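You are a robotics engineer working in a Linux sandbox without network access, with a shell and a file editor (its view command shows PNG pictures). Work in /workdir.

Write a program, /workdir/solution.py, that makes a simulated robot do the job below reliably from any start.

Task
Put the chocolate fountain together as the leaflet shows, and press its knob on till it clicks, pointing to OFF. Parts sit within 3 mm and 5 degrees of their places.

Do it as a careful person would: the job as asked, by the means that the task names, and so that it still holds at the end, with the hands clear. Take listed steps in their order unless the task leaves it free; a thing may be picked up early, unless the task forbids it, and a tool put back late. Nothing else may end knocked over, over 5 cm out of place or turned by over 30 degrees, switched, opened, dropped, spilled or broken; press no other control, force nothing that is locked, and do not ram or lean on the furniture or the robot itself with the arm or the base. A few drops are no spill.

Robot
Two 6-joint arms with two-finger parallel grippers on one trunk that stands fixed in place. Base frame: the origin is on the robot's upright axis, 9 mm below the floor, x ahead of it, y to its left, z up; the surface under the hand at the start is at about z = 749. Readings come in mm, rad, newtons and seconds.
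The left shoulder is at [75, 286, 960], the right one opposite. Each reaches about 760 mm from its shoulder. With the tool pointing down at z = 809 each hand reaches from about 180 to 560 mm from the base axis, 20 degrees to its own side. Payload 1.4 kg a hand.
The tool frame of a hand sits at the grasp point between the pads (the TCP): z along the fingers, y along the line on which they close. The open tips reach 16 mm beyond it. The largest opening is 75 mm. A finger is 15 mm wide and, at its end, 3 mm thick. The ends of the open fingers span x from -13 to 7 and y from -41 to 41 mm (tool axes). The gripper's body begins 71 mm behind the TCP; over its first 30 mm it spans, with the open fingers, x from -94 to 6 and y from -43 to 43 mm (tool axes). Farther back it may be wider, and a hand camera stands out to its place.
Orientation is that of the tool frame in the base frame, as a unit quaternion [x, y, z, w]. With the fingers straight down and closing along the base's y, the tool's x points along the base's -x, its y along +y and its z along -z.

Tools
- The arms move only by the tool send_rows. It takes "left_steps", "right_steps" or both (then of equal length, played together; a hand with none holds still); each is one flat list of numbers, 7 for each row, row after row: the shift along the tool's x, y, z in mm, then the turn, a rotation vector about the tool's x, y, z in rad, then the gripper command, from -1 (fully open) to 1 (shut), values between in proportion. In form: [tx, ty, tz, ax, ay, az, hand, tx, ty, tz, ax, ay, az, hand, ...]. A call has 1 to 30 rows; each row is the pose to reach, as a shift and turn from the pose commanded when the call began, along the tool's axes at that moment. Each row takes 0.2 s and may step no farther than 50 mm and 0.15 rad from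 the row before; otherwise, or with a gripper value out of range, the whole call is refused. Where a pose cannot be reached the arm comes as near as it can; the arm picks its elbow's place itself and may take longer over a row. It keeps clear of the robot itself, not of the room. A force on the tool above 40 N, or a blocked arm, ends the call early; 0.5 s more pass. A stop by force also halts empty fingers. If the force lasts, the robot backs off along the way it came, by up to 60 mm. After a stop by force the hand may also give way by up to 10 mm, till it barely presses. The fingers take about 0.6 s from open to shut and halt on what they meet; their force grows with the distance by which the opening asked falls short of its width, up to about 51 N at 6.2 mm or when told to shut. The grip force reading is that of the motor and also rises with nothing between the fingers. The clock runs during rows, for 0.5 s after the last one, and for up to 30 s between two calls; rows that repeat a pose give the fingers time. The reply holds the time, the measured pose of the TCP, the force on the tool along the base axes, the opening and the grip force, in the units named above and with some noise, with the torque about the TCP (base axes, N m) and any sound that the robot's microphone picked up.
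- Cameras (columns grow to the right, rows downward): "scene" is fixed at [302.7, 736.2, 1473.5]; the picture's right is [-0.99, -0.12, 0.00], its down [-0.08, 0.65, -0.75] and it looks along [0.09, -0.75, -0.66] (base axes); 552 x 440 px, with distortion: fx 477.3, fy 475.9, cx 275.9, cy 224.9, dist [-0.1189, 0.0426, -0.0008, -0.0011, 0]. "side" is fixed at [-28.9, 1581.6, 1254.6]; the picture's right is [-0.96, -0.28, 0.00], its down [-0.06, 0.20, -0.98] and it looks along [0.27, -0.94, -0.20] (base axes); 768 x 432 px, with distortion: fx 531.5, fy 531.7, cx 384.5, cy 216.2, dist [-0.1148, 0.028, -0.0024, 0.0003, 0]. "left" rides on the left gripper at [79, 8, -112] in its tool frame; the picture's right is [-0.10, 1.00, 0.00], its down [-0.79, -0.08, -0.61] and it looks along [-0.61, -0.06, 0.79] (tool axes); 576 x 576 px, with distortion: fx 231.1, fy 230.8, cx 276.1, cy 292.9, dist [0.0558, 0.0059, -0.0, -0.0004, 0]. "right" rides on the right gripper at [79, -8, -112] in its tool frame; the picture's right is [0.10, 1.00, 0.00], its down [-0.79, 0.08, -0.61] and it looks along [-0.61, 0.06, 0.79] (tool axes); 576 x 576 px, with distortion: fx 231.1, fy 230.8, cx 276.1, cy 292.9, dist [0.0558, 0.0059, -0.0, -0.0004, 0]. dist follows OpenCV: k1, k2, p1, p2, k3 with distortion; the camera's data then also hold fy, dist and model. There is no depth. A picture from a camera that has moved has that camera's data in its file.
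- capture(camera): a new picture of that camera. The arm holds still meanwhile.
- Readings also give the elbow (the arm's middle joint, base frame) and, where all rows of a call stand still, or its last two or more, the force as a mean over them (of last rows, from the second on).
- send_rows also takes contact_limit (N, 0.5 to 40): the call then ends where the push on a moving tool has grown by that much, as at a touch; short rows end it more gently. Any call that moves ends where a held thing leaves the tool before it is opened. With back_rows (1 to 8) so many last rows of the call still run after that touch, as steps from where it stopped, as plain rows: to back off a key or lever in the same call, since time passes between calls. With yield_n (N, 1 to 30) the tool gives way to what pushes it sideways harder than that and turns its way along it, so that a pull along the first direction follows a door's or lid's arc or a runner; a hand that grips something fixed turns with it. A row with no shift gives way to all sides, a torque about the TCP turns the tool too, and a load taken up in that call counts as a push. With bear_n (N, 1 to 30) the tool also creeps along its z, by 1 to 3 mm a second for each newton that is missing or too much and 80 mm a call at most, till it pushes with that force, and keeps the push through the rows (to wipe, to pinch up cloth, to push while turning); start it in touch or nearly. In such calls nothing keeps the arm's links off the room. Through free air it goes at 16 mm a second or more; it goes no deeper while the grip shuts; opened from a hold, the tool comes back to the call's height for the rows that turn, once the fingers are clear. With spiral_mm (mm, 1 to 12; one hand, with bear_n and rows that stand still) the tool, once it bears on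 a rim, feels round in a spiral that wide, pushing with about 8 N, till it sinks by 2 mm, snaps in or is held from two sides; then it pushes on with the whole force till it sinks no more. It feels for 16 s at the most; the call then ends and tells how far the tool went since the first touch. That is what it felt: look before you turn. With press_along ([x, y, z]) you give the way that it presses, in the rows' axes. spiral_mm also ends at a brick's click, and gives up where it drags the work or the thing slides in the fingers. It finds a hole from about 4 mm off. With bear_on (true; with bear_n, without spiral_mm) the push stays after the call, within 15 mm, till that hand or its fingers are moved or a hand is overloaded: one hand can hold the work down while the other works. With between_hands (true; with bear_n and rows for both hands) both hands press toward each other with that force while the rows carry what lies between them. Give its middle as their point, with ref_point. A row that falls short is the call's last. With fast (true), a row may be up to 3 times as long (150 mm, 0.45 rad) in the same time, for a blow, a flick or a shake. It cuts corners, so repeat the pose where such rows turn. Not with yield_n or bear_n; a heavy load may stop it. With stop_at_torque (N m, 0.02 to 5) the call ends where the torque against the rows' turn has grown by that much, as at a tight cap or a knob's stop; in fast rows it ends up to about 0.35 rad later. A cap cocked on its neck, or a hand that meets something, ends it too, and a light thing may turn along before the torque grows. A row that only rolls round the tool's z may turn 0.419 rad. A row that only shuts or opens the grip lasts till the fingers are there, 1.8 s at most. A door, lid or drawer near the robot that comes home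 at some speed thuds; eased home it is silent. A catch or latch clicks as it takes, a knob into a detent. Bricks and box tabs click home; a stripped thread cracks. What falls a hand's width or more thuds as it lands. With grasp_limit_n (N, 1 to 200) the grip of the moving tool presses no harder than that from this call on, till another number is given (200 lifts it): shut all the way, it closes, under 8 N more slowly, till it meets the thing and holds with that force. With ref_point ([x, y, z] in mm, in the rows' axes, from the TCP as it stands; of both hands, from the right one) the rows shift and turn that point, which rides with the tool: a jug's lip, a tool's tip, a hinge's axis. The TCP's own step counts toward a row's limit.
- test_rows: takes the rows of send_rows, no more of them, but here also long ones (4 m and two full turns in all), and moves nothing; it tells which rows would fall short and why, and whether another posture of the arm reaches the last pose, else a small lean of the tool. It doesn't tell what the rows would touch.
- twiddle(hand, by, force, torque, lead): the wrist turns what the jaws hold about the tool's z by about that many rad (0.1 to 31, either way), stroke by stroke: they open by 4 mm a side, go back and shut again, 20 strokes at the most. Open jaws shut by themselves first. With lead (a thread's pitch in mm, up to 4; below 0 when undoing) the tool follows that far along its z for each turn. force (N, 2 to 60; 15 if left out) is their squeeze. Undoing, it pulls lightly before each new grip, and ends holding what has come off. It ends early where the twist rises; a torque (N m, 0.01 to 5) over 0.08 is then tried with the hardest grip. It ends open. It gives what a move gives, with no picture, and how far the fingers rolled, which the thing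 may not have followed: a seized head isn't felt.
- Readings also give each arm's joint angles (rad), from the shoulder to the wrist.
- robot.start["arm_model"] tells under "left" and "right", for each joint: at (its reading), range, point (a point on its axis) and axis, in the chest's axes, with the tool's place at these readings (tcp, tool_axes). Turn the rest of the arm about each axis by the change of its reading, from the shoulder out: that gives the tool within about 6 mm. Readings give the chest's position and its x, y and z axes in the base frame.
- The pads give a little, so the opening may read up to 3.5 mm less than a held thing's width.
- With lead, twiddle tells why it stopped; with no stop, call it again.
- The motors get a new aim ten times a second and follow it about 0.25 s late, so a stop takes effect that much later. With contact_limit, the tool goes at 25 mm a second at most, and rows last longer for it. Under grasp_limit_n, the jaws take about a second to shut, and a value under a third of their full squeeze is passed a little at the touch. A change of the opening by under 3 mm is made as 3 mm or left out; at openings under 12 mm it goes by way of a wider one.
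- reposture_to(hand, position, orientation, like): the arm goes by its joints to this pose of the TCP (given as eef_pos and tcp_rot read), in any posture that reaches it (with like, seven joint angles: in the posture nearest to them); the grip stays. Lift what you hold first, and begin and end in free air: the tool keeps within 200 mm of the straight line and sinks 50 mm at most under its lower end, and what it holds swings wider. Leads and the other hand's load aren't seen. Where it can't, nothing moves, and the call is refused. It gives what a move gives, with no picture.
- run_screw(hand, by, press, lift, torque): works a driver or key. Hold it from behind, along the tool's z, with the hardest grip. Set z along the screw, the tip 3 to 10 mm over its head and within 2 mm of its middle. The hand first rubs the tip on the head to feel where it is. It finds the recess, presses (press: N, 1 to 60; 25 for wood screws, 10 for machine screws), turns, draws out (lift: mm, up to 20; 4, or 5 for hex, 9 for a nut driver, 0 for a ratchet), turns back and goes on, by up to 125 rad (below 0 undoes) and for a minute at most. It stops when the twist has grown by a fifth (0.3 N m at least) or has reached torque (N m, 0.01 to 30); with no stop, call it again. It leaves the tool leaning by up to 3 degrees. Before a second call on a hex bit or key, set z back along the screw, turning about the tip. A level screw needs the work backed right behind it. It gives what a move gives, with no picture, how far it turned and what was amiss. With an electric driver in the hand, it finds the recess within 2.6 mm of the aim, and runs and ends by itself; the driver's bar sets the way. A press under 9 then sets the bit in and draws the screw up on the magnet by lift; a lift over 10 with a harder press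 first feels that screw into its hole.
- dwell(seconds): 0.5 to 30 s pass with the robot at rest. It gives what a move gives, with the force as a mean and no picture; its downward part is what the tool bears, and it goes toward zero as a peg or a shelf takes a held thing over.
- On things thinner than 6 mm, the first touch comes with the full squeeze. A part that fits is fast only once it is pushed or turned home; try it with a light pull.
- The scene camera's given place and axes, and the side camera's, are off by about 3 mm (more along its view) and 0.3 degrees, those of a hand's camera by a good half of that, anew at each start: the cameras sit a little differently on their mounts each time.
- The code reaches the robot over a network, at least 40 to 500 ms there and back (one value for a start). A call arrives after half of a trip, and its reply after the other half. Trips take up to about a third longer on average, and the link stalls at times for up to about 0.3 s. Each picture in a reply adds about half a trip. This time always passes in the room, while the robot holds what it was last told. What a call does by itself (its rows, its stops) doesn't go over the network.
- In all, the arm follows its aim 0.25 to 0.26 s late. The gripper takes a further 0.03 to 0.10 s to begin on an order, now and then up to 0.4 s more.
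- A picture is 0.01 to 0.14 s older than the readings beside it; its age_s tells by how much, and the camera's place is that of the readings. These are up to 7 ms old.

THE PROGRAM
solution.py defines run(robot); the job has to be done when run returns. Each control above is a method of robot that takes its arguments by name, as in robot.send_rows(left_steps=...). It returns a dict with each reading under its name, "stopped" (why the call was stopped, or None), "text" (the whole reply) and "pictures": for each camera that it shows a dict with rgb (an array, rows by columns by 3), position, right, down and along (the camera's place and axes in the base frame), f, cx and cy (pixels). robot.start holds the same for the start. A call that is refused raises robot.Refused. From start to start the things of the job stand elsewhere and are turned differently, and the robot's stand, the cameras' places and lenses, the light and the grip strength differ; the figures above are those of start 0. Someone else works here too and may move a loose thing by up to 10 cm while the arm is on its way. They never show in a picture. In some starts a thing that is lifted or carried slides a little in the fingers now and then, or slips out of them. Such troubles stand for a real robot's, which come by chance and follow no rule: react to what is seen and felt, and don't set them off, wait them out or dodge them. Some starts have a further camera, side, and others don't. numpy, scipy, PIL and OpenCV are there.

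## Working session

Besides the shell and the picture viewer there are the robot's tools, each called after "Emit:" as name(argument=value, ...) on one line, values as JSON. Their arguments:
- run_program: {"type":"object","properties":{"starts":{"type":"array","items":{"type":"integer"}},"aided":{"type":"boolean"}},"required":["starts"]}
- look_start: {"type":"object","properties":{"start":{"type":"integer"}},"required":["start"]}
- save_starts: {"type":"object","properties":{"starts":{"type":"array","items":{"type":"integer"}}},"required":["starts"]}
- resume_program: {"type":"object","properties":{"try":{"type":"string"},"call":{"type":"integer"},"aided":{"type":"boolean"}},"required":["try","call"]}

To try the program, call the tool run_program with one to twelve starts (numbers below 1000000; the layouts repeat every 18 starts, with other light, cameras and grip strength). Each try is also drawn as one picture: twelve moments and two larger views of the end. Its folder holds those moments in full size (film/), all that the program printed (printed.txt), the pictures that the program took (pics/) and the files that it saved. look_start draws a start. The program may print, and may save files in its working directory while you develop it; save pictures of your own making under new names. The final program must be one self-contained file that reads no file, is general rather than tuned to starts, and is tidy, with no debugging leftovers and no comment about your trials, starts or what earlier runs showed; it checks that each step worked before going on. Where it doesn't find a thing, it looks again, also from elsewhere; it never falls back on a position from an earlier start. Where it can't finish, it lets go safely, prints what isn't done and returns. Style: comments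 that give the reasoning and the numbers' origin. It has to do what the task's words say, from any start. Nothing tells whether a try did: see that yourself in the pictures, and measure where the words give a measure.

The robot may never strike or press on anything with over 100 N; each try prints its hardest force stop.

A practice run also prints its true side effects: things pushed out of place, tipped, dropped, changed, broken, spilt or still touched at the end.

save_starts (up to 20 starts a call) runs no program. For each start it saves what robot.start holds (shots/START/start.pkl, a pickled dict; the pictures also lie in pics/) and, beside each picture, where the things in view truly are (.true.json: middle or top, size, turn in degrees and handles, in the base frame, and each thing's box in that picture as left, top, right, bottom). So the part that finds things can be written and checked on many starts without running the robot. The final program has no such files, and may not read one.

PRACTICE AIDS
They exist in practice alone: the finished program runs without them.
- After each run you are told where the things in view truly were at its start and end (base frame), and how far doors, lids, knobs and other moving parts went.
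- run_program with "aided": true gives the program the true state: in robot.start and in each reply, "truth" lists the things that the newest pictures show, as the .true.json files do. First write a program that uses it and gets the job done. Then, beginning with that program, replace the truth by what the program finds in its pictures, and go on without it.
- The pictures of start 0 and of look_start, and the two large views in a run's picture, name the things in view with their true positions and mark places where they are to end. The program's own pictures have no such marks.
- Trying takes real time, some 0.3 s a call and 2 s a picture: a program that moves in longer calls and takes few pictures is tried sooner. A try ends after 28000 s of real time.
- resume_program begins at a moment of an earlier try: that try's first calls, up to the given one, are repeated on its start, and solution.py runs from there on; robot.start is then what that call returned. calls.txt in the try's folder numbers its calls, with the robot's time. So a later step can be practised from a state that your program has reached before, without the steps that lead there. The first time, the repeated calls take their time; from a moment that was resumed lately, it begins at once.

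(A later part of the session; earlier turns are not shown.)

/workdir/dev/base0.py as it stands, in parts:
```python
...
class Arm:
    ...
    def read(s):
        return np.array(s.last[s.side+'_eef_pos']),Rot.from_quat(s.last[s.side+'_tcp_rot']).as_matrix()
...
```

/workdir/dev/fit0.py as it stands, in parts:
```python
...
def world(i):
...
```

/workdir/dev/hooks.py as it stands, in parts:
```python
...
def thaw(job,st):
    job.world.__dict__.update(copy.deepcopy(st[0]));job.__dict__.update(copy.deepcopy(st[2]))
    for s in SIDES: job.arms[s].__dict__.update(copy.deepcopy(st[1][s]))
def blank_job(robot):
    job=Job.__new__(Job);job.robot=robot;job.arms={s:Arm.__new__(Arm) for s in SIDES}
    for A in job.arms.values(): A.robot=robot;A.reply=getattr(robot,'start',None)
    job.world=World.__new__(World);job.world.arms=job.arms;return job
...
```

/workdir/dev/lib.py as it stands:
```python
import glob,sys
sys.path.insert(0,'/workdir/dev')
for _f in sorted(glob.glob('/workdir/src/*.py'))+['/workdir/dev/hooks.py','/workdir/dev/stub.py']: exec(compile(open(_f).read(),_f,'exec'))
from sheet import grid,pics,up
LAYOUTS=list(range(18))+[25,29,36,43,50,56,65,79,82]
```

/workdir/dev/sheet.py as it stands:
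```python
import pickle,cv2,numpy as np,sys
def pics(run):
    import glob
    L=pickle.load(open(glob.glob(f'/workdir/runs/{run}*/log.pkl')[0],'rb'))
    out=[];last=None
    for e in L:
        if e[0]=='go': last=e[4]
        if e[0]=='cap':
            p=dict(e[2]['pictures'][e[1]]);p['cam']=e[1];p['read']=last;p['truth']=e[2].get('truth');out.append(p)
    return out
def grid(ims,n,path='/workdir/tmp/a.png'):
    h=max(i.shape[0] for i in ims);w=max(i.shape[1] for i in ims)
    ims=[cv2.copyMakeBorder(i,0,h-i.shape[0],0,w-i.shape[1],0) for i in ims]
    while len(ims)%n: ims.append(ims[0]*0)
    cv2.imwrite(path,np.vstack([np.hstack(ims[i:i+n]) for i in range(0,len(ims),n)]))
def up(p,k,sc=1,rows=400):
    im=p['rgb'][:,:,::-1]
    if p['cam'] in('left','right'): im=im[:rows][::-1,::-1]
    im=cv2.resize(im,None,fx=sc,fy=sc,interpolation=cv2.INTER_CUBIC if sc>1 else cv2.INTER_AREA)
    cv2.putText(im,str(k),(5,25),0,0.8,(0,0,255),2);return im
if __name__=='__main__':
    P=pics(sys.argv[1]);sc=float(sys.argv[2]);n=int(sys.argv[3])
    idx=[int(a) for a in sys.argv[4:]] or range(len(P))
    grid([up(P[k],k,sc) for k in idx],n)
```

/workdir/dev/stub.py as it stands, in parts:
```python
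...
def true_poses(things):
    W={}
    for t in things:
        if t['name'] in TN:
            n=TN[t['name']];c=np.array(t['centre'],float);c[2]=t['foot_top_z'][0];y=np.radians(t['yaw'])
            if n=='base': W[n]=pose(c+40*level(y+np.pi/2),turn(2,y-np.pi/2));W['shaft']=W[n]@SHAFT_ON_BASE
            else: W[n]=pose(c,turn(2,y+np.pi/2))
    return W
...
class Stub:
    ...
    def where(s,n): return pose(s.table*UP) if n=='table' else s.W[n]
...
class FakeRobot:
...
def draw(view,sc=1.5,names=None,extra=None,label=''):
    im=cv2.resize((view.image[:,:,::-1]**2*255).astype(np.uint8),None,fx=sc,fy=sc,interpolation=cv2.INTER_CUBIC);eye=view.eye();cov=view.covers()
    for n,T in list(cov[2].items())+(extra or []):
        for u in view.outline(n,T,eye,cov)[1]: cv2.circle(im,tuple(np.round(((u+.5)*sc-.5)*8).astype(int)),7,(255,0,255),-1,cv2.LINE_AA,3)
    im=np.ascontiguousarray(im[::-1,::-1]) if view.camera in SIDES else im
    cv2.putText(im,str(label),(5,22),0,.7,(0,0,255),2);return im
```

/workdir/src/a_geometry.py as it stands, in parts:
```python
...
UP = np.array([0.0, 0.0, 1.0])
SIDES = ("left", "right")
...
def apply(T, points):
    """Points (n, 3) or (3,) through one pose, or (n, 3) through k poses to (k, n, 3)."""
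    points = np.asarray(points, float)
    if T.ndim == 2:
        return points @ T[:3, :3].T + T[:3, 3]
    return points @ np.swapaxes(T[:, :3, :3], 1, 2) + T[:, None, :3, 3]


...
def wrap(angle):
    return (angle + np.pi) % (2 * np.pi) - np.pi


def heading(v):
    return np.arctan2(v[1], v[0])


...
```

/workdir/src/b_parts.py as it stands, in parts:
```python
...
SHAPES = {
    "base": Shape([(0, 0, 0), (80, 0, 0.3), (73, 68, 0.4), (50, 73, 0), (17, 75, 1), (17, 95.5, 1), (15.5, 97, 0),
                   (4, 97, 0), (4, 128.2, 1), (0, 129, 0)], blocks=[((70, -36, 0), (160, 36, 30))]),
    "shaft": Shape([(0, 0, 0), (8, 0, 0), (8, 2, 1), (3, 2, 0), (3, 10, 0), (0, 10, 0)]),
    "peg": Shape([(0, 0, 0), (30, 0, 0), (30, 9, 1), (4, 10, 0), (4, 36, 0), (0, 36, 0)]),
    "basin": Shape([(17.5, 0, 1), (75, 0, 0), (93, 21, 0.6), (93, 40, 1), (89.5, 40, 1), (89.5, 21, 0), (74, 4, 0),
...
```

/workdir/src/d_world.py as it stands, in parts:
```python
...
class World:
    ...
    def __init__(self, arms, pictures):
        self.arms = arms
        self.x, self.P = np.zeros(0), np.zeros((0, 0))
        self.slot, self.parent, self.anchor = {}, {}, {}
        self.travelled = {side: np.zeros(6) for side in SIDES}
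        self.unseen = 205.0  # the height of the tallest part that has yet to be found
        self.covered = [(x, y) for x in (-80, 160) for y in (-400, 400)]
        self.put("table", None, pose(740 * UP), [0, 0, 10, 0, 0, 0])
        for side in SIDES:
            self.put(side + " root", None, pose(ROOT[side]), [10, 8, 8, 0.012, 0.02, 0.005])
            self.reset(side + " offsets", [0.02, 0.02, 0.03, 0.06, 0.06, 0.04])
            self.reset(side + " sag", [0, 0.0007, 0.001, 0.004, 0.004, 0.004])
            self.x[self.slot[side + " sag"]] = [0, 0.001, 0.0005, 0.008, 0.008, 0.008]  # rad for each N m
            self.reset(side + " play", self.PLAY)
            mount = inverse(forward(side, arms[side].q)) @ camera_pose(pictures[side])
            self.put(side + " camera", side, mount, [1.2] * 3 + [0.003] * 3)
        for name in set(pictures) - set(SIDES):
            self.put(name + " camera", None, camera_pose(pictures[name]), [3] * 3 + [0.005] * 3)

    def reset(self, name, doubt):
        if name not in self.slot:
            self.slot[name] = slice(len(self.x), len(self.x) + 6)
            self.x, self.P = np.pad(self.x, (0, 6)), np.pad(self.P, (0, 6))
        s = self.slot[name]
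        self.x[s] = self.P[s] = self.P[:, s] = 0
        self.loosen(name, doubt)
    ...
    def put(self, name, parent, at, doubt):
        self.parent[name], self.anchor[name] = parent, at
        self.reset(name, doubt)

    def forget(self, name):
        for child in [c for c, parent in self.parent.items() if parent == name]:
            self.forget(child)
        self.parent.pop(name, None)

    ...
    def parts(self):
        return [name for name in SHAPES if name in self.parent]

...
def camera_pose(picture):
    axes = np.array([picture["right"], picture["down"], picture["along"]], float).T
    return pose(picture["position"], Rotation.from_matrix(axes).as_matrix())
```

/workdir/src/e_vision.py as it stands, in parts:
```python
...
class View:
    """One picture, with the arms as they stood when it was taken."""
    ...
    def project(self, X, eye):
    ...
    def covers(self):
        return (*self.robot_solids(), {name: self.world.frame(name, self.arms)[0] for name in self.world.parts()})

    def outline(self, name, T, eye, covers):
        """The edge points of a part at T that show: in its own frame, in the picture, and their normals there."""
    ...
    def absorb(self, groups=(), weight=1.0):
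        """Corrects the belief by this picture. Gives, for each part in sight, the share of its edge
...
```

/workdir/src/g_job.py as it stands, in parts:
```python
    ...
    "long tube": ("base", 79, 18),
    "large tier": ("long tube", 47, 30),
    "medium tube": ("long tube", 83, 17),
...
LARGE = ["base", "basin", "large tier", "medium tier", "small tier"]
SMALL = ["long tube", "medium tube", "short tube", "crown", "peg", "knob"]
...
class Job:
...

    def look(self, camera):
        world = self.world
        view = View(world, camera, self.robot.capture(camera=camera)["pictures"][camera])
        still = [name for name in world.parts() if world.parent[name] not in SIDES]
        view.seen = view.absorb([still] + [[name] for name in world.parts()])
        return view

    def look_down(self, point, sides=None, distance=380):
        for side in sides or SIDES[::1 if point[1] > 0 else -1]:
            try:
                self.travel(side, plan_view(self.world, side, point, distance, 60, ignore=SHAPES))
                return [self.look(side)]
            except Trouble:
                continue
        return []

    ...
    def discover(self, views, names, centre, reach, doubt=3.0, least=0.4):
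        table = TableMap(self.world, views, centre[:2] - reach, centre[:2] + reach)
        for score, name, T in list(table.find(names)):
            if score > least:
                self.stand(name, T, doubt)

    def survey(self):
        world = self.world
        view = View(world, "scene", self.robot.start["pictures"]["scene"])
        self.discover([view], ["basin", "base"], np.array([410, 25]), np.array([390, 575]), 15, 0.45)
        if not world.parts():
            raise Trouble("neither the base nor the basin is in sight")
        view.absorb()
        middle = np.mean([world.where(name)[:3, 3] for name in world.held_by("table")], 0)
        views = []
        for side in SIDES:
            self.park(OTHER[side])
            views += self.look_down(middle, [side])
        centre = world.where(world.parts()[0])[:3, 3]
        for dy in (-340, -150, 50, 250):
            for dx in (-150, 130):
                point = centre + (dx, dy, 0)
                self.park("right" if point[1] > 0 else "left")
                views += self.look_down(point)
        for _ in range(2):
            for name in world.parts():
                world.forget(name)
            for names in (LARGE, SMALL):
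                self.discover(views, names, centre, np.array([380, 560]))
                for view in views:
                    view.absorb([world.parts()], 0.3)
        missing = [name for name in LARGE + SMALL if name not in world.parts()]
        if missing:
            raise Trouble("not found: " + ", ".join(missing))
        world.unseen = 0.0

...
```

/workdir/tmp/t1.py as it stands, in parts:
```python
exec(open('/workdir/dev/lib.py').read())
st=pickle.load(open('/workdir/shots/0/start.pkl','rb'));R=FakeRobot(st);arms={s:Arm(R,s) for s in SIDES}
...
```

```bash
cd /workdir; grep -v '^$' runs/017_start1/printed.txt | cut -c1-215 | head -135
```

```text
   0     0s SURVEY cpu 0
      find base:0.63@514,-225 basin:0.23@268,-499
   3    10s look#0 left base:70/166  |off [ 1.1 -1.6 -3.7]
   6    19s look#1 right base:83/162  |off [ 0.8 -3.  -4.4]
   8    24s look#2 right base:61/35  |off [-0.6 -2.5 -4. ]
  10    29s look#3 right   |off [-0.6 -2.5 -4. ]
  12    33s look#4 right base:78/166  |off [-1.  -2.3 -3.3]
  14    36s look#5 right base:67/95  |off [-1.3 -2.  -3.2]
  16    39s look#6 right base:84/136  |off [-0.9 -2.  -3.5]
  18    42s look#7 right base:71/103  |off [-1.  -2.  -3.6]
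  21    51s look#8 left base:74/112  |off [-1.3 -2.9 -3.6]
  23    55s look#9 left base:71/103  |off [-0.9 -3.  -3.2]
      find basin:0.74@367,45 base:0.69@518,-233 meti:0.68@444,-474 smti:0.66@579,56 lati:0.57@271,-525
      find knob:0.71@298,-180 crown:0.68@445,-361 shtu:0.66@360,-358 peg:0.62@572,-395 lotu:0.61@525,-46 metu:0.54@569,-549
      find basin:0.80@368,45 meti:0.71@444,-474 base:0.70@518,-233 smti:0.67@578,56 lati:0.62@271,-524
      find knob:0.71@298,-180 crown:0.68@445,-361 shtu:0.66@360,-358 lotu:0.64@525,-46 peg:0.61@572,-395 metu:0.55@569,-549
  23    55s FIT basin cpu 37
  24    91s TAKE right basin p25 cpu 38
  25          gap 30 -> 30.4
  27    99s look#10 right basin:87/159 smti:89/49  |off [-0.9 -2.9 -1.3] basin[0.  1.6 0. ] smti[1.2 1.9 0. ]
  29   102s look#11 right basin:80/144 smti:79/24  |off [-0.9 -2.9 -1.2] smti[1.2 1.9 0. ]
  30   109s   ease right [0.9 0.6 1.6]  trim [ 0. -2.  0. -1. -0. -0.] F [-1.  -0.3 -0.7]
  31   114s   ease right [1.  1.  0.6]  trim [ 0. -2. -2. -1. -0.  0.] F [ 1.4  3.5 -0.6]
  32          gap 0 -> 3.5
  34   118s look#12 right basin:75/128  |off [-0.9 -3.1 -1.3] basin[ 0.7 -0.2  3. ] smti[1.2 2.1 0. ]
  34   118s PUT right basin p25 cpu 39
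  36   130s   ease right [-1.   0.5 -0.4] rel [ 1.1 -0.4 61.6] lean 0.1 trim [ 0. -1.  2.  0. -2. -1.] F [-2.4 -0.6 -4.1]
  38   136s look#13 right base:56/57 basin:70/129 lotu:76/86 smti:92/46  |off [-1.1 -3.2 -1.4] basin[-1.8 -0.   1.5] smti[1.3 2.1 0. ]
  39   136s look#14 left base:48/110 basin:60/68 lotu:86/42 lati:65/25 metu:64/44 meti:78/42 shtu:80/57 crown:80/65  |off [-1.  -3.2 -2.2] smti[ 1.3  2.  -0. ]
  40   142s   ease right [-0.7  1.  -0.5] rel [ 0.9 -0.9 61.5] lean 0.0 trim [ 0. -2.  3.  0. -4. -0.] F [ 0.2  0.3 -3.1]
  41   146s   ease right [1.1 0.3 0.7] rel [-1.  -0.6 62.7] lean 0.3 trim [ 0. -1.  0.  0. -4. -0.] F [-2.5  0.  -2.6]
  42   150s   ease right [ 0.2  0.3 -0. ] rel [-0.1 -0.4 62. ] lean 0.2 trim [ 0.  1. -2.  2. -4.  1.] F [ 1.6  0.3 -2.1]
  43   155s   ease right [0.1 0.7 1.4] rel [ 0.1 -0.8 45.9] lean 0.3 trim [ 0.  1. -2.  2. -4.  1.] F [-0.1  1.  -1.9]
  44   160s   ease right [0.4 0.3 1.2] rel [-0.3 -0.3 28.2] lean 0.3 trim [ 0.  1. -2.  2. -4.  1.] F [-1.9 -0.8 -4.3]
  45   160s look#15 right base:49/63 basin:71/122 lotu:71/95 smti:92/46  |off [-1.  -3.3 -2.1] smti[ 1.3  2.1 -0. ]
  46   160s look#16 left base:51/87 basin:69/155 lotu:87/42 lati:61/25 metu:62/43 meti:74/42 shtu:86/58 crown:79/65  |off [-0.9 -3.3 -2.1] lati[-1.7 -0.8  0.1] smti[ 1.2  2.1 -0. ]
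  47   165s   ease right [0.1 0.7 0.5] rel [ 0.1 -0.8 27.5] lean 0.3 trim [ 0. -0. -1.  0. -4.  1.] F [-1.7 -1.2 -3.5]
  48   170s   ease right [0.5 0.8 0.2] rel [-0.3 -0.9 27.2] lean 0.4 trim [ 0.  1. -2. -0. -3.  1.] F [ 0.1 -0.2 -3. ]
  49   174s   ease right [-1.2 -0.4 -0.7] rel [ 1.1  0.6 26.3] lean 0.4 trim [ 0.  1. -0.  0. -3. -1.] F [-0.9 -0.5 -2.7]
  50   178s   ease right [0.9 1.  0.8] rel [-0.7 -1.2 27.8] lean 0.4 trim [ 0.  1. -1. -0. -3. -0.] F [ 0.2  0.6 -2. ]
  51   183s   ease right [ 0.3 -0.1  2.5] rel [-0.3  0.  15.5] lean 0.5 trim [ 0.  1. -1. -0. -3. -0.] F [ 0.9  0.4 -2.5]
  52   187s   ease right [-0.1 -0.1  0.8] rel [0.  0.1 0.8] lean 0.3 trim [ 0.  1. -1. -0. -3. -0.] F [-1.3  0.  -3.4]
  53   190s   ease right [-0.2  0.3  2.8] rel [ 0.3 -0.2 -0.2] lean 0.2 trim [ 0.  1. -1. -0. -3. -0.] F [-0.9 -1.1  0.6]
  54   190s look#17 right base:69/67 basin:86/96 lotu:78/101 smti:87/48  |off [-0.9 -3.  -2. ] lati[-1.7 -1.1  0.1] smti[ 1.2  1.7 -0. ]
  55   190s look#18 left base:47/64 basin:74/148 lotu:89/42 lati:64/25 metu:47/21 meti:74/42 shtu:84/58 crown:75/65  |off [-0.9 -3.  -2.1] lati[-1.7 -1.1  0.1] smti[ 1.2  1.7 -0. ]
  57          gap 30 -> 29.6
  59   197s look#19 right base:64/70 basin:82/136 lotu:78/84 smti:94/48  |off [-0.9 -3.  -2.1] lati[-1.7 -1.1  0.1] smti[ 1.3  1.7 -0. ]
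  60   197s look#20 left base:46/66 basin:76/179 lotu:90/42 lati:65/24 metu:52/21 meti:72/42 shtu:87/58 crown:81/65  |off [-0.9 -3.  -2.1] lati[-1.7 -1.1  0.1] smti[ 1.3  1.7 -0. ]
  61   204s FIT auger cpu 42
  62   208s TAKE right auger p65 cpu 43
  63          gap 60 -> 59.7
  65   215s look#21 right base:16/22 peg:73/44 basin:74/83 auger:62/66 metu:74/93  |off [-0.9 -3.1 -1.8] lati[-1.8 -1.   0.1] smti[ 1.3  1.7 -0. ]
  67   218s look#22 right peg:63/31 basin:48/31 auger:65/72 metu:78/61  |off [-0.9 -3.  -1.8] lati[-1.8 -1.1  0.1] smti[ 1.2  1.7 -0. ]
  68   226s   ease right [ 0.5 -0.4  1.8]  trim [ 0. -2. -1.  0. -1. -0.] F [ 1.   1.2 -0.7]
  69   230s   ease right [-0.8 -0.1 -0.6]  trim [ 0. -2.  2. -3.  0. -0.] F [-0.2  0.2 -0.2]
  70          gap 0 -> 22.6
  71   237s   ease right [-0.5  0.7 -0.4]  trim [ 0. -2.  2. -3.  0. -0.] F [-1.7  0.9 -1.2]
  73   239s look#23 right basin:72/43 auger:72/73 metu:81/24  |off [-1.1 -3.1 -1.8] lotu[ 1.6  0.8 -0.1] smti[ 1.5  1.7 -0.1] auger[-2.6 -0.2  1.1]
  73   239s PUT right auger p65 cpu 44
  75   249s   ease right [-0.2  0.6 -1.2] rel [ 0.3 -0.6 38.8] lean 0.3 trim [ 0.  2. -1.  1. -1.  0.] F [ 1.6  0.8 -0.3]
  77   254s look#24 right basin:82/52 auger:79/73  |off [-1.1 -3.  -1.8] lotu[ 1.6  0.7 -0.1] smti[ 1.5  1.6 -0.1] auger[-2.  -0.   0.7]
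  78   254s look#25 left base:73/67 basin:86/179 auger:55/41 lati:71/60 shtu:85/55  |off [-1.1 -2.9 -2. ]
  79   260s   ease right [-0.9 -0.2  0.6] rel [ 0.8  0.2 40.6] lean 0.2 trim [ 0.  0. -2.  5.  0.  1.] F [-1.3  0.2 -0.5]
  80   263s   ease right [0.7 0.6 0.8] rel [-0.6 -0.8 37.8] lean 0.1 trim [ 0.  0. -2.  5.  0.  1.] F [0.5 0.1 0.3]
  81   263s look#26 right basin:80/52 auger:77/75  |off [-1.2 -2.9 -2. ]
  82   263s look#27 left base:78/66 basin:87/179 auger:55/41 lati:71/60 shtu:83/55  |off [-0.9 -2.9 -2.1] lati[-1.8 -1.2  0. ]
  83   269s   ease right [1. 0. 0.] rel [-0.9 -0.3 37. ] lean 0.1 trim [ 0.  2. -3.  3. -1.  1.] F [ 1.4 -0.1 -1.5]
  84   273s   ease right [-1.2  0.2 -1. ] rel [ 1.2 -0.1 36. ] lean 0.2 trim [ 0.  1. -1.  4. -2.  2.] F [-2.8 -0.7 -1.3]
  85   278s   ease right [ 0.1 -0.8 -0.8] rel [-0.2  0.7 36.2] lean 0.1 trim [ 0.  2. -0.  3. -2.  1.] F [-1.2  0.4 -3. ]
  86   282s   ease right [-0.2 -0.4 -0.4] rel [ 0.1  0.3 36.6] lean 0.1 trim [ 0.  2.  1.  2. -2.  1.] F [-1.   0.4 -1.8]
  87   286s   ease right [ 0.2 -0.7  1. ] rel [-0.4  0.6 24. ] lean 0.2 trim [ 0.  2.  1.  2. -2.  1.] F [-1.8 -0.2 -0.8]
  88   291s   ease right [ 0.4 -0.3  0.4] rel [-0.4  0.3  0.4] lean 0.1 trim [ 0.  2.  1.  2. -2.  1.] F [ 0.   0.7 -0.8]
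  89   294s   ease right [ 0.4 -0.1  2.5] rel [-0.4  0.  -0.5] lean 0.2 trim [ 0.  2.  1.  2. -2.  1.] F [-2.5  0.2 -0.8]
  90   294s look#28 right basin:72/80 auger:83/75  |off [-1.2 -2.9 -2.1]
  91   294s look#29 left base:82/48 basin:85/185 auger:59/37 lati:71/60 metu:34/26 shtu:84/55  |off [-1.2 -2.9 -2.2]
  93          gap 60 -> 59.7
  95   301s look#30 right basin:82/88 auger:72/67 lotu:87/32  |off [-1.2 -2.9 -2.2]
  96   301s look#31 left base:81/48 basin:82/185 auger:63/54 lati:69/60 metu:27/27 shtu:81/55  |off [-1.2 -2.9 -2.2]
  97   308s FIT long tube cpu 46
  98   312s TAKE right long tube p70 cpu 46
  99          gap 70 -> 69.4
 101   320s look#32 right base:56/26 basin:42/34 lotu:63/116 smti:75/98  |off [-1.3 -2.9 -2.2]
 103   323s look#33 right basin:37/31 lotu:68/108 smti:78/105  |off [-1.3 -2.9 -2.2] lotu[ 1.6  0.4 -0.1]
 104   330s   ease right [0.2 0.  1.3]  trim [ 0. -2. -1.  2. -1. -0.] F [-1.2 -1.2 -0.6]
 105          gap 0 -> 33.1
 107   334s look#34 right lotu:71/98 smti:83/115  |off [-1.3 -2.9 -2.2]
 107   334s PUT right long tube p70 cpu 47
 109   346s   ease right [ 0.2 -0.3  1.9] rel [  0.1  -0.5 220.1] lean 0.3 trim [ 0. -2. -0. -1.  0.  1.] F [-2.1  0.4 -3.5]
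 111   351s look#35 right lotu:72/98  |off [-1.3 -3.  -2.2]
 112   351s look#36 left lotu:64/57 lati:76/21 metu:66/38  |off [-1.2 -3.  -2.1]
 113   357s   ease right [ 1.6 -0.4  0.4] rel [ -1.5  -0.8 218.6] lean 0.1 trim [ 0.  0. -2. -2. -2. -1.] F [1.8 0.8 0.3]
 114   361s   ease right [0.2 0.3 0.4] rel [ -0.1  -1.2 218.6] lean 0.2 trim [ 0. -1. -1. -4.  0.  0.] F [-0.3 -0.4 -2.2]
 115   367s   ease right [-1.3  0.8 -0.9] rel [  1.5  -1.4 189.5] lean 0.3 trim [ 0. -1. -1. -4.  0.  0.] F [0.7 1.1 0.6]
 116   373s   ease right [-1.3  0.3  0.4] rel [  1.4  -0.7 162.8] lean 0.2 trim [ 0. -1. -1. -4.  0.  0.] F [-1.9 -0.2 -1.9]
 117   379s   ease right [-0.6  0.2 -0.5] rel [  0.6  -0.6 134.1] lean 0.2 trim [ 0. -1. -1. -4.  0.  0.] F [ 0.3 -0.2 -0.4]
 118   384s   ease right [-0.5 -0.2 -0.3] rel [  0.5  -0.1 106.4] lean 0.1 trim [ 0. -1. -1. -4.  0.  0.] F [ 1.6  0.5 -0.7]
 119   390s   ease right [ 0.4 -1.2  0.2] rel [-0.6  0.8 79. ] lean 0.1 trim [ 0. -1. -1. -4.  0.  0.] F [ 1.3  0.2 -0.5]
 120   396s   ease right [-1.6 -0.3 -2. ] rel [ 1.5  0.3 48.9] lean 0.2 trim [ 0. -1. -1. -4.  0.  0.] F [-1.9  0.1 -1.3]
 121   402s   ease right [-0.2  0.3  0.1] rel [ 0.3 -0.3 23.1] lean 0.1 trim [ 0. -1. -1. -4.  0.  0.] F [-2.  -0.4 -1.5]
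 123   405s look#37 right base:49/23 basin:11/76 lotu:77/98  |off [-1.  -2.9 -2.1] lotu[0.9 0.2 2.3] lati[-1.7 -1.1 -0. ]
 124   405s look#38 left base:64/132 basin:70/175 lotu:50/71 lati:70/56 shtu:83/55  |off [-1.  -2.9 -2.1] lotu[0.7 0.2 2.5] lati[-1.7 -1.1 -0. ]
 125   410s   ease right [ 0.5 -0.7 -0.1] rel [-0.6  0.5 22.9] lean 0.1 trim [ 0.  0. -1. -6.  0. -1.] F [ 0.7  0.7 -2.5]
 126   415s   ease right [-0.8 -0.1 -1. ] rel [ 0.7  0.1 22. ] lean 0.1 trim [ 0.  1.  0. -6.  0. -1.] F [-1.  -0.5 -2.4]
 127   419s   ease right [-0.3 -0.  -0.1] rel [ 0.3 -0.  22.9] lean 0.1 trim [ 0.  0.  0. -6. -0. -2.] F [-0.1  0.5 -1.7]
 128   423s   ease right [-1.8 -0.5 -1.6] rel [1.7 0.8 7.4] lean 0.4 trim [ 0.  0.  0. -6. -0. -2.] F [ 0.1  0.1 -1.2]
 129   427s   ease right [ 0.1 -0.3  2.1] rel [-0.2  0.2  2.1] lean 0.1 trim [ 0.  0.  0. -6. -0. -2.] F [ 1.1 -0.2 -0.3]
 130   430s   ease right [2.  0.4 4.7] rel [-1.9 -0.7  1.7] lean 0.7 trim [ 0.  0.  0. -6. -0. -2.] F [-2.2 -0.5  0.8]
 131   430s look#39 right basin:86/116 lotu:67/82  |off [-1.3 -2.9 -2.1]
 132   430s look#40 left base:62/115 basin:64/167 lotu:60/61 lati:64/23 shtu:80/55  |off [-1.3 -2.9 -2.1]
 134          gap 70 -> 70.2
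 136   436s look#41 right basin:83/156 lotu:62/97 smti:69/20  |off [-1.3 -3.  -2. ]
 137   436s look#42 left base:58/115 basin:63/167 lotu:64/87 lati:75/56 shtu:81/55  |off [-1.3 -3.1 -2.1]
 138   443s FIT large tier cpu 49
 139   448s TAKE right large tier p60 cpu 50
 140          gap 75 -> 74.9
 143   456s look#43 right lati:63/161 meti:63/62  |off [-1.2 -3.  -2.2]
 145   459s look#44 right lati:64/186 meti:41/20  |off [-1.5 -2.9 -2.2] smti[ 1.8  1.4 -0.1]
 146   466s   ease right [ 0.5 -0.2  0.4]  trim [ 0. -1. -2.  5.  1.  3.] F [ 0.3 -0.2 -1.5]
 147          gap 0 -> 44.9
 149   471s look#45 right lati:52/116  |off [-1.5 -2.9 -2.1] smti[ 1.8  1.4 -0.2]
 149   471s PUT right large tier p60 cpu 51
 151   483s   ease right [-0.4  2.4  0.4] rel [  2.5  -1.3 171.4] lean 0.2 trim [ 0. -1. -1.  1. -7. -1.] F [-1.7 -1.  -2.9]
 154   489s look#46 right lati:60/115 metu:79/43  |off [-0.9 -3.  -2.2]
 155   489s look#47 left auger:43/20 lotu:70/21 lati:55/64  |off [-1.  -3.  -2.1]
 156   495s   ease right [ 0.2  1.1 -2.3] rel [  1.3  -0.3 168.8] lean 0.3 trim [ 0.  2. -0.  1. -8.  1.] F [-2.2 -1.2 -3.6]
 157   499s   ease right [0.  0.5 0.3] rel [  1.4   0.2 171.4] lean 0.4 trim [ 0.  3. -3.  3. -8.  0.] F [ 2.6  2.7 -0.2]
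 158   505s   ease right [0.5 0.7 0.4] rel [  0.8  -0.1 144.2] lean 0.4 trim [ 0.  3. -3.  3. -8.  0.] F [ 0.9  0.9 -0.9]
 159   511s   ease right [0.4 0.9 0.8] rel [  0.6  -0.5 117.4] lean 0.4 trim [ 0.  3. -3.  3. -8.  0.] F [ 0.6 -0.3 -2. ]
 160   516s   ease right [-1.2  0.3 -1.4] rel [ 1.7  0.1 88. ] lean 0.4 trim [ 0.  3. -3.  3. -8.  0.] F [ 0.4 -0.7 -3.5]
 161   522s   ease right [-1.3  0.2  1.1] rel [ 1.6  0.1 63.3] lean 0.4 trim [ 0.  3. -3.  3. -8.  0.] F [-3.2 -0.9 -1.6]
 162   528s   ease right [-0.2  1.2  2.1] rel [ 0.5 -1.1 37.1] lean 0.5 trim [ 0.  3. -3.  3. -8.  0.] F [ 1.4  0.6 -0.6]
 164   531s look#48 right basin:68/62 lotu:88/27 lati:49/116 metu:45/26 meti:89/37  |off [-1.  -2.9 -2. ]
 165   531s look#49 left basin:72/168 lotu:57/50 lati:54/71  |off [-1.  -2.9 -2. ]
 166   537s   ease right [-1.  -1.9 -0.2] rel [ 0.9  2.1 34.8] lean 0.4 trim [ 0.  3.  0.  3. -2.  2.] F [-1.3 -0.5 -2.3]
 167   541s   ease right [-0.3 -1.5 -0.3] rel [ 0.2  1.6 34.7] lean 0.4 trim [ 0.  3.  1.  1.  1. -1.] F [-1.9 -1.8 -2.7]
```

```bash
cd /workdir && grep -v '^$' runs/017_start0/printed.txt | cut -c1-200 | grep -E 'FIT|TAKE|PUT|Trouble|END|find'; grep -v '^$' runs/017_start0/printed.txt | cut -c1-200 | tail -42 | head -14
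```

```text
      find basin:0.71@368,176 base:0.60@406,-100
      find basin:0.75@366,186 base:0.60@404,-85 lati:0.57@241,-365 smti:0.54@552,61 meti:0.49@479,-444
      find knob:0.65@257,37 metu:0.60@281,-203 lotu:0.55@204,-86 crown:0.51@552,-159 peg:0.50@420,-276 shtu:0.37@551,-50
      find basin:0.77@367,185 base:0.64@404,-86 lati:0.62@242,-365 smti:0.60@551,61 meti:0.56@479,-443
      find knob:0.65@257,37 metu:0.62@281,-204 crown:0.55@551,-159 lotu:0.54@203,-87 peg:0.52@420,-276 shtu:0.42@549,-50
  24    56s FIT basin cpu 39
  25    91s TAKE left basin p25 cpu 40
  34   112s PUT left basin p25 cpu 41
  94   278s FIT auger cpu 49
  95   283s TAKE right auger p55 cpu 51
 106   313s PUT right auger p55 cpu 52
 161   453s FIT long tube cpu 58
 162   456s TAKE left long tube p60 cpu 58
 173   484s PUT left long tube p60 cpu 59
 260   736s FIT large tier cpu 67
 261   742s TAKE left large tier p60 cpu 67
 273   776s PUT left large tier p60 cpu 69
   !! Trouble there is no free way for the left arm
    raise Trouble(f"there is no free way for the {self.side} arm")
<run_path>.Trouble: there is no free way for the left arm
END 273 775.5 cpu 73.653276766
 251   721s   ease left [-0.7  0.1  3.9] rel [0.7 0.  3.9] lean 0.2 trim [  0.  -1.   8.  25. -17.  15.] F [-3.3  1.9  1.2]
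 252   724s   ease left [0.6 0.9 6.5] rel [-0.6 -0.9  3.5] lean 0.4 trim [  0.  -1.   8.  25. -17.  15.] F [-2.6  1.4  1.6]
 253   724s look#95 left basin:76/117 lotu:62/122  |off [ 4.9 -8.5  1.7] basin[-0.4  2.3  1.1] lotu[0.2 2.6 0.5] lati[-2.9 -3.7 -0.1] meti[ 0.8 -9.6  0. ] shtu[ 2.3 -0.4 -0.3] smti[ 2.6 -0.2  0.1] cro
 254   724s look#96 right base:55/113 basin:66/167 lotu:25/54 metu:44/76 shtu:46/50 crown:72/84 knob:56/35  |off [ 4.9 -8.5  1.7] basin[-0.4  2.3  1.1] lotu[0.2 2.6 0.5] lati[-2.9 -3.7 -0.1] meti[ 0.8
 256          gap 70 -> 69.9
 258   730s look#97 left peg:82/24 basin:45/143 lotu:60/129  |off [ 4.9 -8.5  1.8] basin[-0.4  2.3  1.1] lotu[-0.3  1.1  1.8] lati[-2.9 -3.7 -0.1] meti[ 0.8 -9.5  0. ] shtu[ 2.2 -0.4 -0.3] smti[ 2.6 -
 259   730s look#98 right base:56/113 basin:66/167 lotu:31/85 metu:47/76 shtu:48/50 crown:74/84 knob:55/35  |off [ 4.9 -8.5  1.7] basin[-0.4  2.3  1.1] lotu[-0.4  1.2  1.9] lati[-2.9 -3.7 -0.1] meti[ 
 260   736s FIT large tier cpu 67
 261   742s TAKE left large tier p60 cpu 67
 262          gap 75 -> 75.0
 265   752s look#99 left lati:52/159 metu:59/54 meti:65/45  |off [ 5.  -8.6  1.8] basin[-0.4  2.3  1.1] lotu[-0.4  1.2  1.9] lati[-2.9 -3.6 -0.1] meti[ 0.8 -9.5 -0. ] shtu[ 2.2 -0.4 -0.3] smti[ 2.6 -0
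 267   755s look#100 left lati:47/185 meti:76/88  |off [ 5.  -8.6  1.8] basin[-0.4  2.3  1.1] lotu[-0.4  1.2  1.9] lati[-2.9 -3.5 -0.1] meti[ 0.8 -9.4 -0. ] shtu[ 2.2 -0.4 -0.3] smti[ 2.6 -0.2  0. ] c
 268   762s   ease left [-0.  -0.9  4.4]  trim [ 0. -6.  3. -1. -2.  1.] F [-1.3  3.4  0.2]
 269   767s   ease left [-1.   0.2 -1.7]  trim [ 0. -5.  5. -3. -1.  0.] F [-0.7  1.   0.1]
```

```bash
cd /workdir && grep -v '^$' runs/017_start0/printed.txt | sed -n '3,14p;19,50p' | cut -c1-170; cat >> dev/lib.py <<'E'
import json,os
class Run:
    def __init__(s,name):
        d=glob.glob(f'/workdir/runs/{name}')[0];s.d=d;s.log=pickle.load(open(d+'/log.pkl','rb'));s.snap=pickle.load(open(d+'/snap.pkl','rb'));s.state=pickle.load(open(d+'/state.pkl','rb'))
        s.caps={e[3]:e for e in s.log if e[0]=='cap'};s.start=s.log[0][1]
    def job(s,st):
        j=blank_job(FakeRobot(s.start));thaw(j,st);return j
    def view(s,k,post=True):
        n,cam,pre,po=s.snap[k];j=s.job(pre)
        if post: thaw(j,po)
        return View(j.world,cam,s.caps[n][2]['pictures'][cam])
    def truth(s,k): return s.caps[s.snap[k][0]][2].get('truth')
def crop(v,point,half=70,sc=4,dots=True,label=''):
    eye=v.eye();c=v.project(np.array([point],float),eye)[0];M=np.array([[sc,0,-(c[0]-half)*sc],[0,sc,-(c[1]-half)*sc]])
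    im=cv2.warpAffine((v.image[:,:,::-1]**1.6*255).astype(np.uint8),M,(int(2*half*sc),)*2,flags=cv2.INTER_CUBIC);cov=v.covers()
    for n,T in cov[2].items() if dots else ():
        for u in v.outline(n,T,eye,cov)[1]: cv2.circle(im,tuple(np.round((M@np.r_[u,1])*8).astype(int)),9,(255,0,255),-1,cv2.LINE_AA,3)
    im=np.ascontiguousarray(im[::-1,::-1]) if v.camera in SIDES else im
    cv2.putText(im,str(label),(5,22),0,.7,(0,0,255),2);return im
E
cat > dev/show.py <<'E'
exec(open('/workdir/dev/lib.py').read())
# python3 dev/show.py RUNDIR scale ncol k[:part[:half]] ...
R=Run(sys.argv[1]);sc=float(sys.argv[2]);ims=[]
for a in sys.argv[4:]:
    a=a.split(':');v=R.view(int(a[0]))
    if len(a)>1:
        n=a[1].replace('_',' ');half=int(a[2]) if len(a)>2 else 70
        ims.append(crop(v,apply(v.world.where(n),UP*SHAPES[n].height/2),half,sc*70/half,len(a)<4,a[0]))
    else: ims.append(draw(v,sc,label=a[0]))
grid(ims,int(sys.argv[3]))
E
python3 dev/show.py 017_start0 1.1 2 0 1 2 4 8 9
```

```text
   3     7s look#0 left base:75/145 basin:78/119  |off [ 6.2 -7.7  3.1]
   6    16s look#1 right base:43/158 basin:95/161  |off [ 8.3 -7.   2.3]
   9    22s look#2 right   |off [ 7.  -6.7  2.3]
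  11    27s look#3 right base:33/25  |off [ 7.4 -6.3  1.2]
  13    32s look#4 right base:55/132 basin:86/89  |off [ 6.9 -6.5  1.8]
  15    34s look#5 right base:34/120 basin:96/31  |off [ 6.6 -6.7  1.6]
  17    40s look#6 right base:51/150 basin:86/144  |off [ 6.6 -6.7  1. ]
  19    43s look#7 right base:55/107 basin:86/174  |off [ 6.6 -6.8  1.1]
  22    51s look#8 left base:73/116 basin:92/184  |off [ 6.4 -6.2  1.2]
  24    56s look#9 left base:48/66 basin:100/56  |off [ 5.9 -6.1  0.8]
      find basin:0.75@366,186 base:0.60@404,-85 lati:0.57@241,-365 smti:0.54@552,61 meti:0.49@479,-444
      find knob:0.65@257,37 metu:0.60@281,-203 lotu:0.55@204,-86 crown:0.51@552,-159 peg:0.50@420,-276 shtu:0.37@551,-50
  26          gap 30 -> 30.1
  28    98s look#10 left basin:70/162 shtu:66/46 smti:79/62  |off [ 5.8 -8.9  0.7] basin[ 0.5  2.9 -0.1] lotu[-5.8  2.5 -0.1] lati[-4.  -4.3  0.1] metu[-2.3 -0.1 -0. ] me
  30   101s look#11 left basin:75/147 shtu:75/29 smti:72/55  |off [ 5.8 -8.9  0.4] basin[ 0.5  3.  -0.1] lotu[-5.8  2.4 -0. ] lati[-4.  -4.3  0.1] metu[-2.3 -0.2 -0. ] me
  31   108s   ease left [ 0.7 -0.9 -0.7]  trim [ 0.  4. -3.  1. -0.  1.] F [-1.6 -0.4  0.5]
  32          gap 0 -> 3.5
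  34   112s look#12 left basin:79/128 shtu:72/29  |off [ 5.8 -8.9  0.6] basin[ 2.5  1.9 -2.7] lotu[-5.8  2.5 -0. ] lati[-4.  -4.3  0.1] metu[-2.3 -0.1 -0. ] meti[  1. -11
  34   112s PUT left basin p25 cpu 41
  36   123s   ease left [-1.7  0.9 -0.8] rel [ 1.8 -0.8 61.2] lean 0.4 trim [0. 1. 0. 3. 1. 2.] F [-2.1  0.3 -2.6]
  38   127s look#13 left base:44/63 basin:72/118 shtu:84/74 smti:91/96  |off [ 5.6 -8.8  0.6] basin[0.1 4.2 2.1] lotu[-5.7  2.3 -0.1] lati[-3.8 -4.3  0.1] metu[-2.2 -0.2 
  39   127s look#14 right base:38/70 basin:34/156 crown:32/89 knob:58/29  |off [ 5.3 -8.9  2.5] basin[-0.3  5.7  3.5] lotu[-5.2  2.2 -0. ] lati[-3.3 -4.1  0.1] metu[-1.8 
  40   133s   ease left [-1.3 -0.3 -2.1] rel [ 1.3  0.4 59.9] lean 0.7 trim [ 0.  4. -2.  6.  0.  2.] F [-3.2  2.5 -5. ]
  41   138s   ease left [-1.2 -0.1 -3.6] rel [ 1.3  0.2 58.4] lean 0.6 trim [ 0.  7.  2.  4. -0.  2.] F [ 5.7 -4.9 -2.6]
  42   142s   ease left [-1.1 -0.  -0.1] rel [ 1.2  0.1 61.9] lean 0.6 trim [ 0.  7.  1.  7. -1.  2.] F [ 1.4 -1.1 -3.6]
  43   147s   ease left [-0.6 -1.5  0.5] rel [ 0.5  1.5 62.5] lean 0.4 trim [ 0.  8.  1.  6. -1.  1.] F [-1.2  0.6 -4.4]
  44   151s   ease left [-0.7 -2.3  5.1] rel [ 0.5  2.4 49.6] lean 0.5 trim [ 0.  8.  1.  6. -1.  1.] F [ 2.1 -1.4 -1.7]
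  45   151s look#15 left base:43/69 basin:69/119 shtu:81/77 smti:91/99  |off [ 5.2 -8.8  2.5] basin[-0.2  5.2  3.1] lotu[-5.1  2.2 -0. ] lati[-3.2 -4.1  0. ] metu[-1.7 -0
  46   151s look#16 right base:52/61 basin:42/199 crown:34/89 knob:62/29  |off [ 5.2 -8.9  2.5] basin[-0.3  5.5  3.4] lotu[-5.1  2.2 -0. ] lati[-3.2 -4.1  0. ] metu[-1.7 
  47   151s look#17 left base:39/68 basin:68/119 shtu:85/77 smti:93/99  |off [ 5.2 -8.8  2.5] basin[-0.3  5.4  3.3] lotu[-5.1  2.1 -0. ] lati[-3.2 -4.1  0. ] metu[-1.7 -0
  48   151s look#18 right base:51/61 basin:41/200 crown:33/89 knob:62/29  |off [ 5.2 -8.9  2.5] basin[-0.3  5.6  3.4] lotu[-5.1  2.1 -0. ] lati[-3.2 -4.2  0. ] metu[-1.7 
  49   158s   ease left [-1.1 -0.5  3.3] rel [ 1.1  0.6 57.4] lean 0.3 trim [-1.  2.  4.  6. -1.  1.] F [-0.8 -0.5 -2.3]
  50   163s   ease left [-1.5 -0.6  2.7] rel [ 1.6  0.7 56.8] lean 0.3 trim [ 0. -2.  5.  6. -1.  3.] F [-0.6  0.4 -3.2]
  51   167s   ease left [-0.1 -0.4  0.5] rel [ 0.1  0.4 54.6] lean 0.2 trim [ 0. -4.  8.  4.  0.  3.] F [-0.9  0.2 -2.7]
  52   171s   ease left [ 1.3 -1.3  2.9] rel [-1.3  1.1 47.4] lean 0.3 trim [ 0. -4.  8.  4.  0.  3.] F [-4.7  2.9 -3.6]
  53   175s   ease left [-0.6 -1.3  2.8] rel [ 0.5  1.3 29.8] lean 0.2 trim [ 0. -4.  8.  4.  0.  3.] F [ 0.3 -0.2 -2.7]
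  54   175s look#19 left base:50/72 basin:74/121 shtu:84/80 smti:91/106  |off [ 5.2 -8.8  2.5] basin[-0.6  4.8  2.5] lotu[-5.1  2.1 -0. ] lati[-3.2 -4.2  0. ] metu[-1.7 -
  55   175s look#20 right base:55/64 basin:33/212 crown:37/89 knob:60/28  |off [ 5.2 -8.8  2.5] basin[-0.5  4.6  2.4] lotu[-5.1  2.1 -0. ] lati[-3.2 -4.2  0. ] metu[-1.7 
  56   181s   ease left [-0.7 -1.7  1.3] rel [ 0.6  1.7 28.3] lean 0.3 trim [ 0. -4.  6.  5.  2.  4.] F [ 0.8 -0.3 -1.6]
  57   185s   ease left [-1.4  0.3 -2.9] rel [ 1.5 -0.2 24.1] lean 0.5 trim [ 0. -2.  9.  3.  1.  3.] F [-4.1  4.2 -6. ]
  58   190s   ease left [ 0.2 -1.1 -0. ] rel [-0.2  1.1 27. ] lean 0.4 trim [ 0. -1.  7.  4. -0.  1.] F [-3.5  2.2 -4.3]
  59   194s   ease left [-0.8 -0.4 -1. ] rel [ 0.8  0.4 26. ] lean 0.3 trim [0. 1. 7. 4. 0. 2.] F [-4.9  3.7 -5.4]
  60   198s   ease left [ 0.4 -3.8  9.6] rel [-0.7  3.8 22.6] lean 0.9 trim [0. 1. 7. 4. 0. 2.] F [-1.5  1.7 -0.7]
  61   198s look#21 left base:50/65 basin:66/123 shtu:80/82 smti:93/108  |off [ 5.2 -8.8  2.5] basin[-0.4  4.5  1.3] lotu[-5.1  2.1 -0. ] lati[-3.2 -4.1  0. ] metu[-1.7 -
```

View /workdir/tmp/a.png

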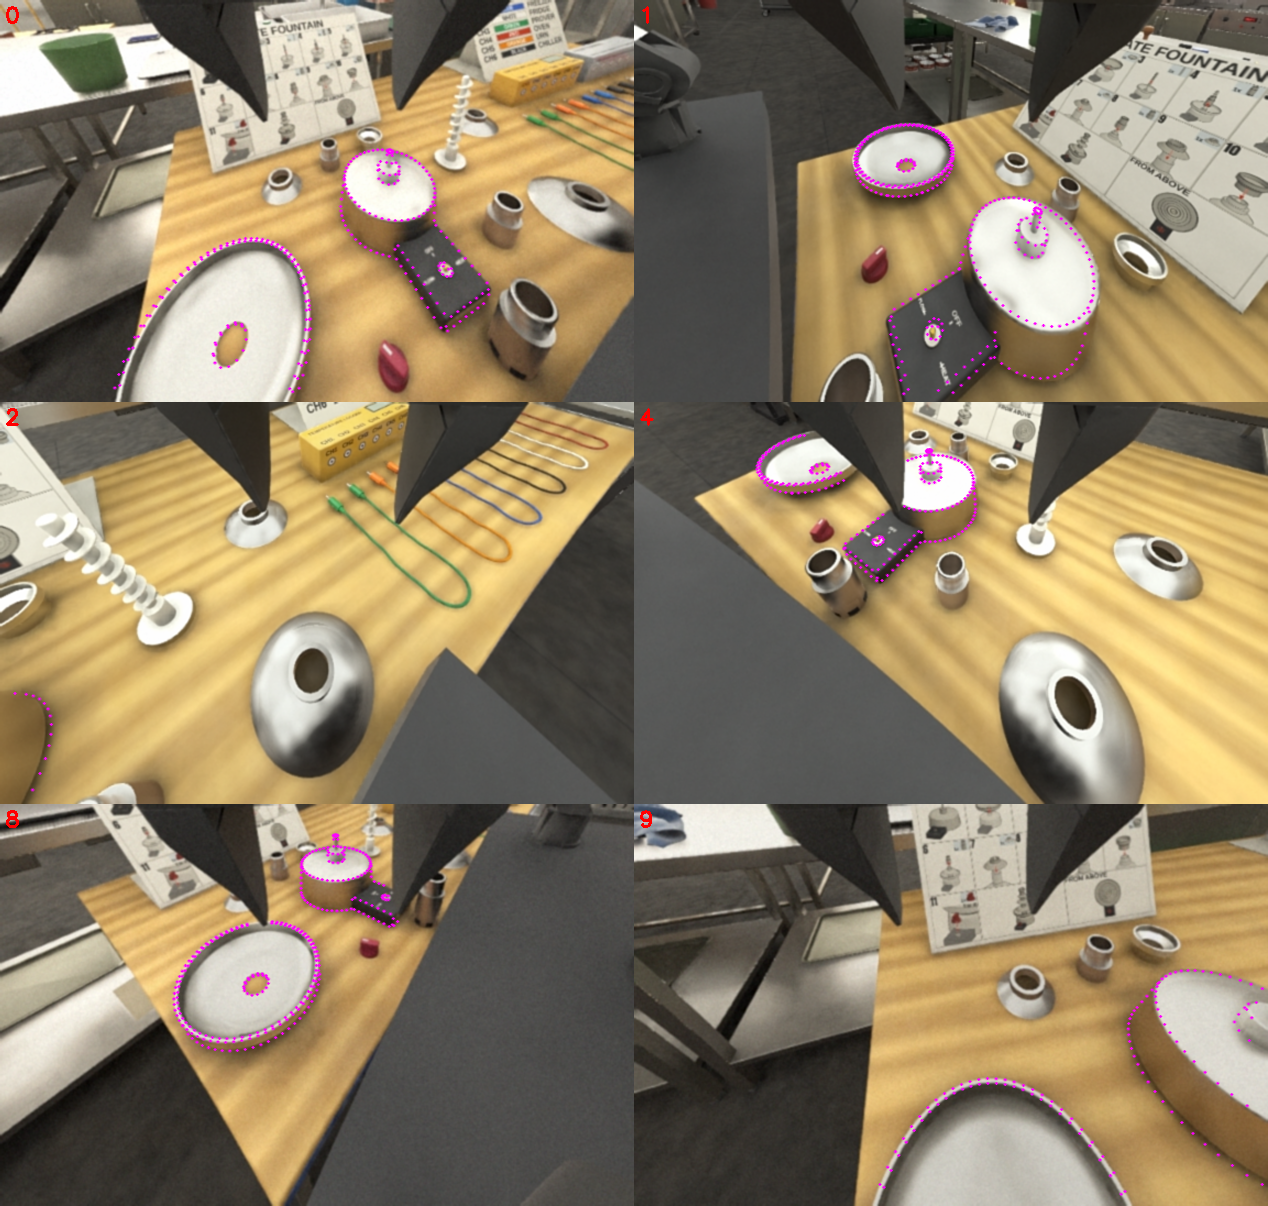

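```bash
cd /workdir && python3 - <<'E'
p='src/d_world.py';s=open(p).read()
s=s.replace('''            self.put(name + " camera", None, camera_pose(pictures[name]), [3] * 3 + [0.005] * 3)
''','''            self.put(name + " camera", None, camera_pose(pictures[name]), [3] * 3 + [0.005] * 3)
        self.first_doubt = self.P.copy()

    def relax(self, share):
        """Gives the calibration a share of its first doubt back, so that a bad match does not stick."""
        n = len(self.first_doubt)
        self.P[:n, :n] += share ** 2 * self.first_doubt
''')
open(p,'w').write(s)
p='src/g_job.py';s=open(p).read()
a=s.index('    "large tier": ("long tube"');b=s.index('}\nLARGE')
s=s[:a]+'''    "large tier": ("long tube", 50, 30),
    "medium tube": ("long tube", 86, 14),
    "medium tier": ("medium tube", 30, 30),
    "short tube": ("medium tube", 62, 14),
    "small tier": ("short tube", 18, 30),
    "crown": ("short tube", 46, 14),
'''+s[b:]
s=s.replace('''    def look(self, camera):''','''    def look(self, camera, weight=1.0):''').replace("for name in world.parts()])\n        return view","for name in world.parts()], weight)\n        return view").replace("return [self.look(side)]","return [self.look(side, 0.2)]")
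s=s.replace('''        for _ in range(2):
            for name in world.parts():
                world.forget(name)
            for names in (LARGE, SMALL):
                self.discover(views, names, centre, np.array([380, 560]))
                for view in views:
                    view.absorb([world.parts()], 0.3)
''','''        for share, least in ((0.3, 0.35), (0.15, 0.4), (0.05, 0.4)):
            for name in world.parts():
                world.forget(name)
            for names in (LARGE, SMALL):
                self.discover(views, names, centre, np.array([380, 560]), least=least)
                world.relax(share)
                for view in sorted(views, key=lambda view: -sum(a * n for a, n in view.seen.values())):
                    view.seen = view.absorb([world.parts()] + [[name] for name in names if name in world.parent], 0.5)
''')
open(p,'w').write(s)
E
cat > dev/resurvey.py <<'E'
exec(open('/workdir/dev/lib.py').read())
cv2.setNumThreads(1)
def one(d):
    R=Run(d);job=Job(FakeRobot(R.start));k=[0];out=[];t=time.time()
    def look_down(point,sides=None,distance=380):
        n,cam,pre,po=R.snap[k[0]]
        if n>sorted(R.state)[1]: return []
        k[0]+=1
        for s in SIDES: job.arms[s].__dict__.update(copy.deepcopy(pre[1][s]))
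        job.robot.capture=lambda camera:R.caps[n][2]
        V.append(job.look(cam,0.2));return V[-1:]
    V=[];job.look_down=look_down;job.park=lambda *s:0
    try: job.survey()
    except Trouble as e: out.append(str(e))
    W=true_poses(R.start['truth']) if 'truth' in R.start else {};w=job.world
    for e in R.caps.values():
        if e[3]<=sorted(R.state)[1] and 'truth' in e[2]: W.update(true_poses(e[2]['truth']))
    N=[n for n in W if n in w.parent and n!='shaft']
    if N:
        A=np.array([w.where(n)[:3,3] for n in N]);B=np.array([W[n][:3,3] for n in N]);a=(A-A.mean(0))[:,:2]@[1,1j];b=(B-B.mean(0))[:,:2]@[1,1j];c=np.vdot(b,a)/np.vdot(b,b)
        out.append(f'off {A.mean(0)-B.mean(0)} scale {1000*(abs(c)-1):.1f} turn {1000*np.angle(c):.1f} resid {np.abs(a-c*b).max():.1f} yaw '+' '.join(f"{np.degrees(wrap(heading(w.where(n)[:,0])-heading(W[n][:,0])-np.angle(c))):.1f}" for n in('base','knob') if n in N))
    out.append('shares '+' '.join(f'{100*np.average([a for a,n in v.seen.values()],weights=[n for a,n in v.seen.values()]):.0f}' for v in V if v.seen)+f' {time.time()-t:.0f}s')
    return d+' '+' '.join(out)
if __name__=='__main__':
    from multiprocessing import Pool
    D=[os.path.basename(d) for a in sys.argv[1:] for d in sorted(glob.glob(f'/workdir/runs/{a}'))]
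    with Pool(2,maxtasksperchild=1) as p:
        for r in p.imap(one,D): print(r)
E
python3 dev/resurvey.py '017*'
```

```text
017_start0 off [  3.7 -10.2   1.7] scale 1.6 turn -12.3 resid 0.6 yaw -0.3 3.1 shares 81 85 81 81 85 82 83 88 76 84 104s
017_start1 not found: basin, small tier, long tube off [-1.7 -3.   0.1] scale 1.6 turn -1.7 resid 0.8 yaw -0.6 0.8 shares 16 82 78 78 80 73 82 66 10 3 96s
017_start2 off [-4.43070777 -5.07002037  0.97152778] scale 1.1 turn 3.7 resid 0.9 yaw 0.2 -3.4 shares 82 78 76 67 75 79 75 78 82 82 68s
```

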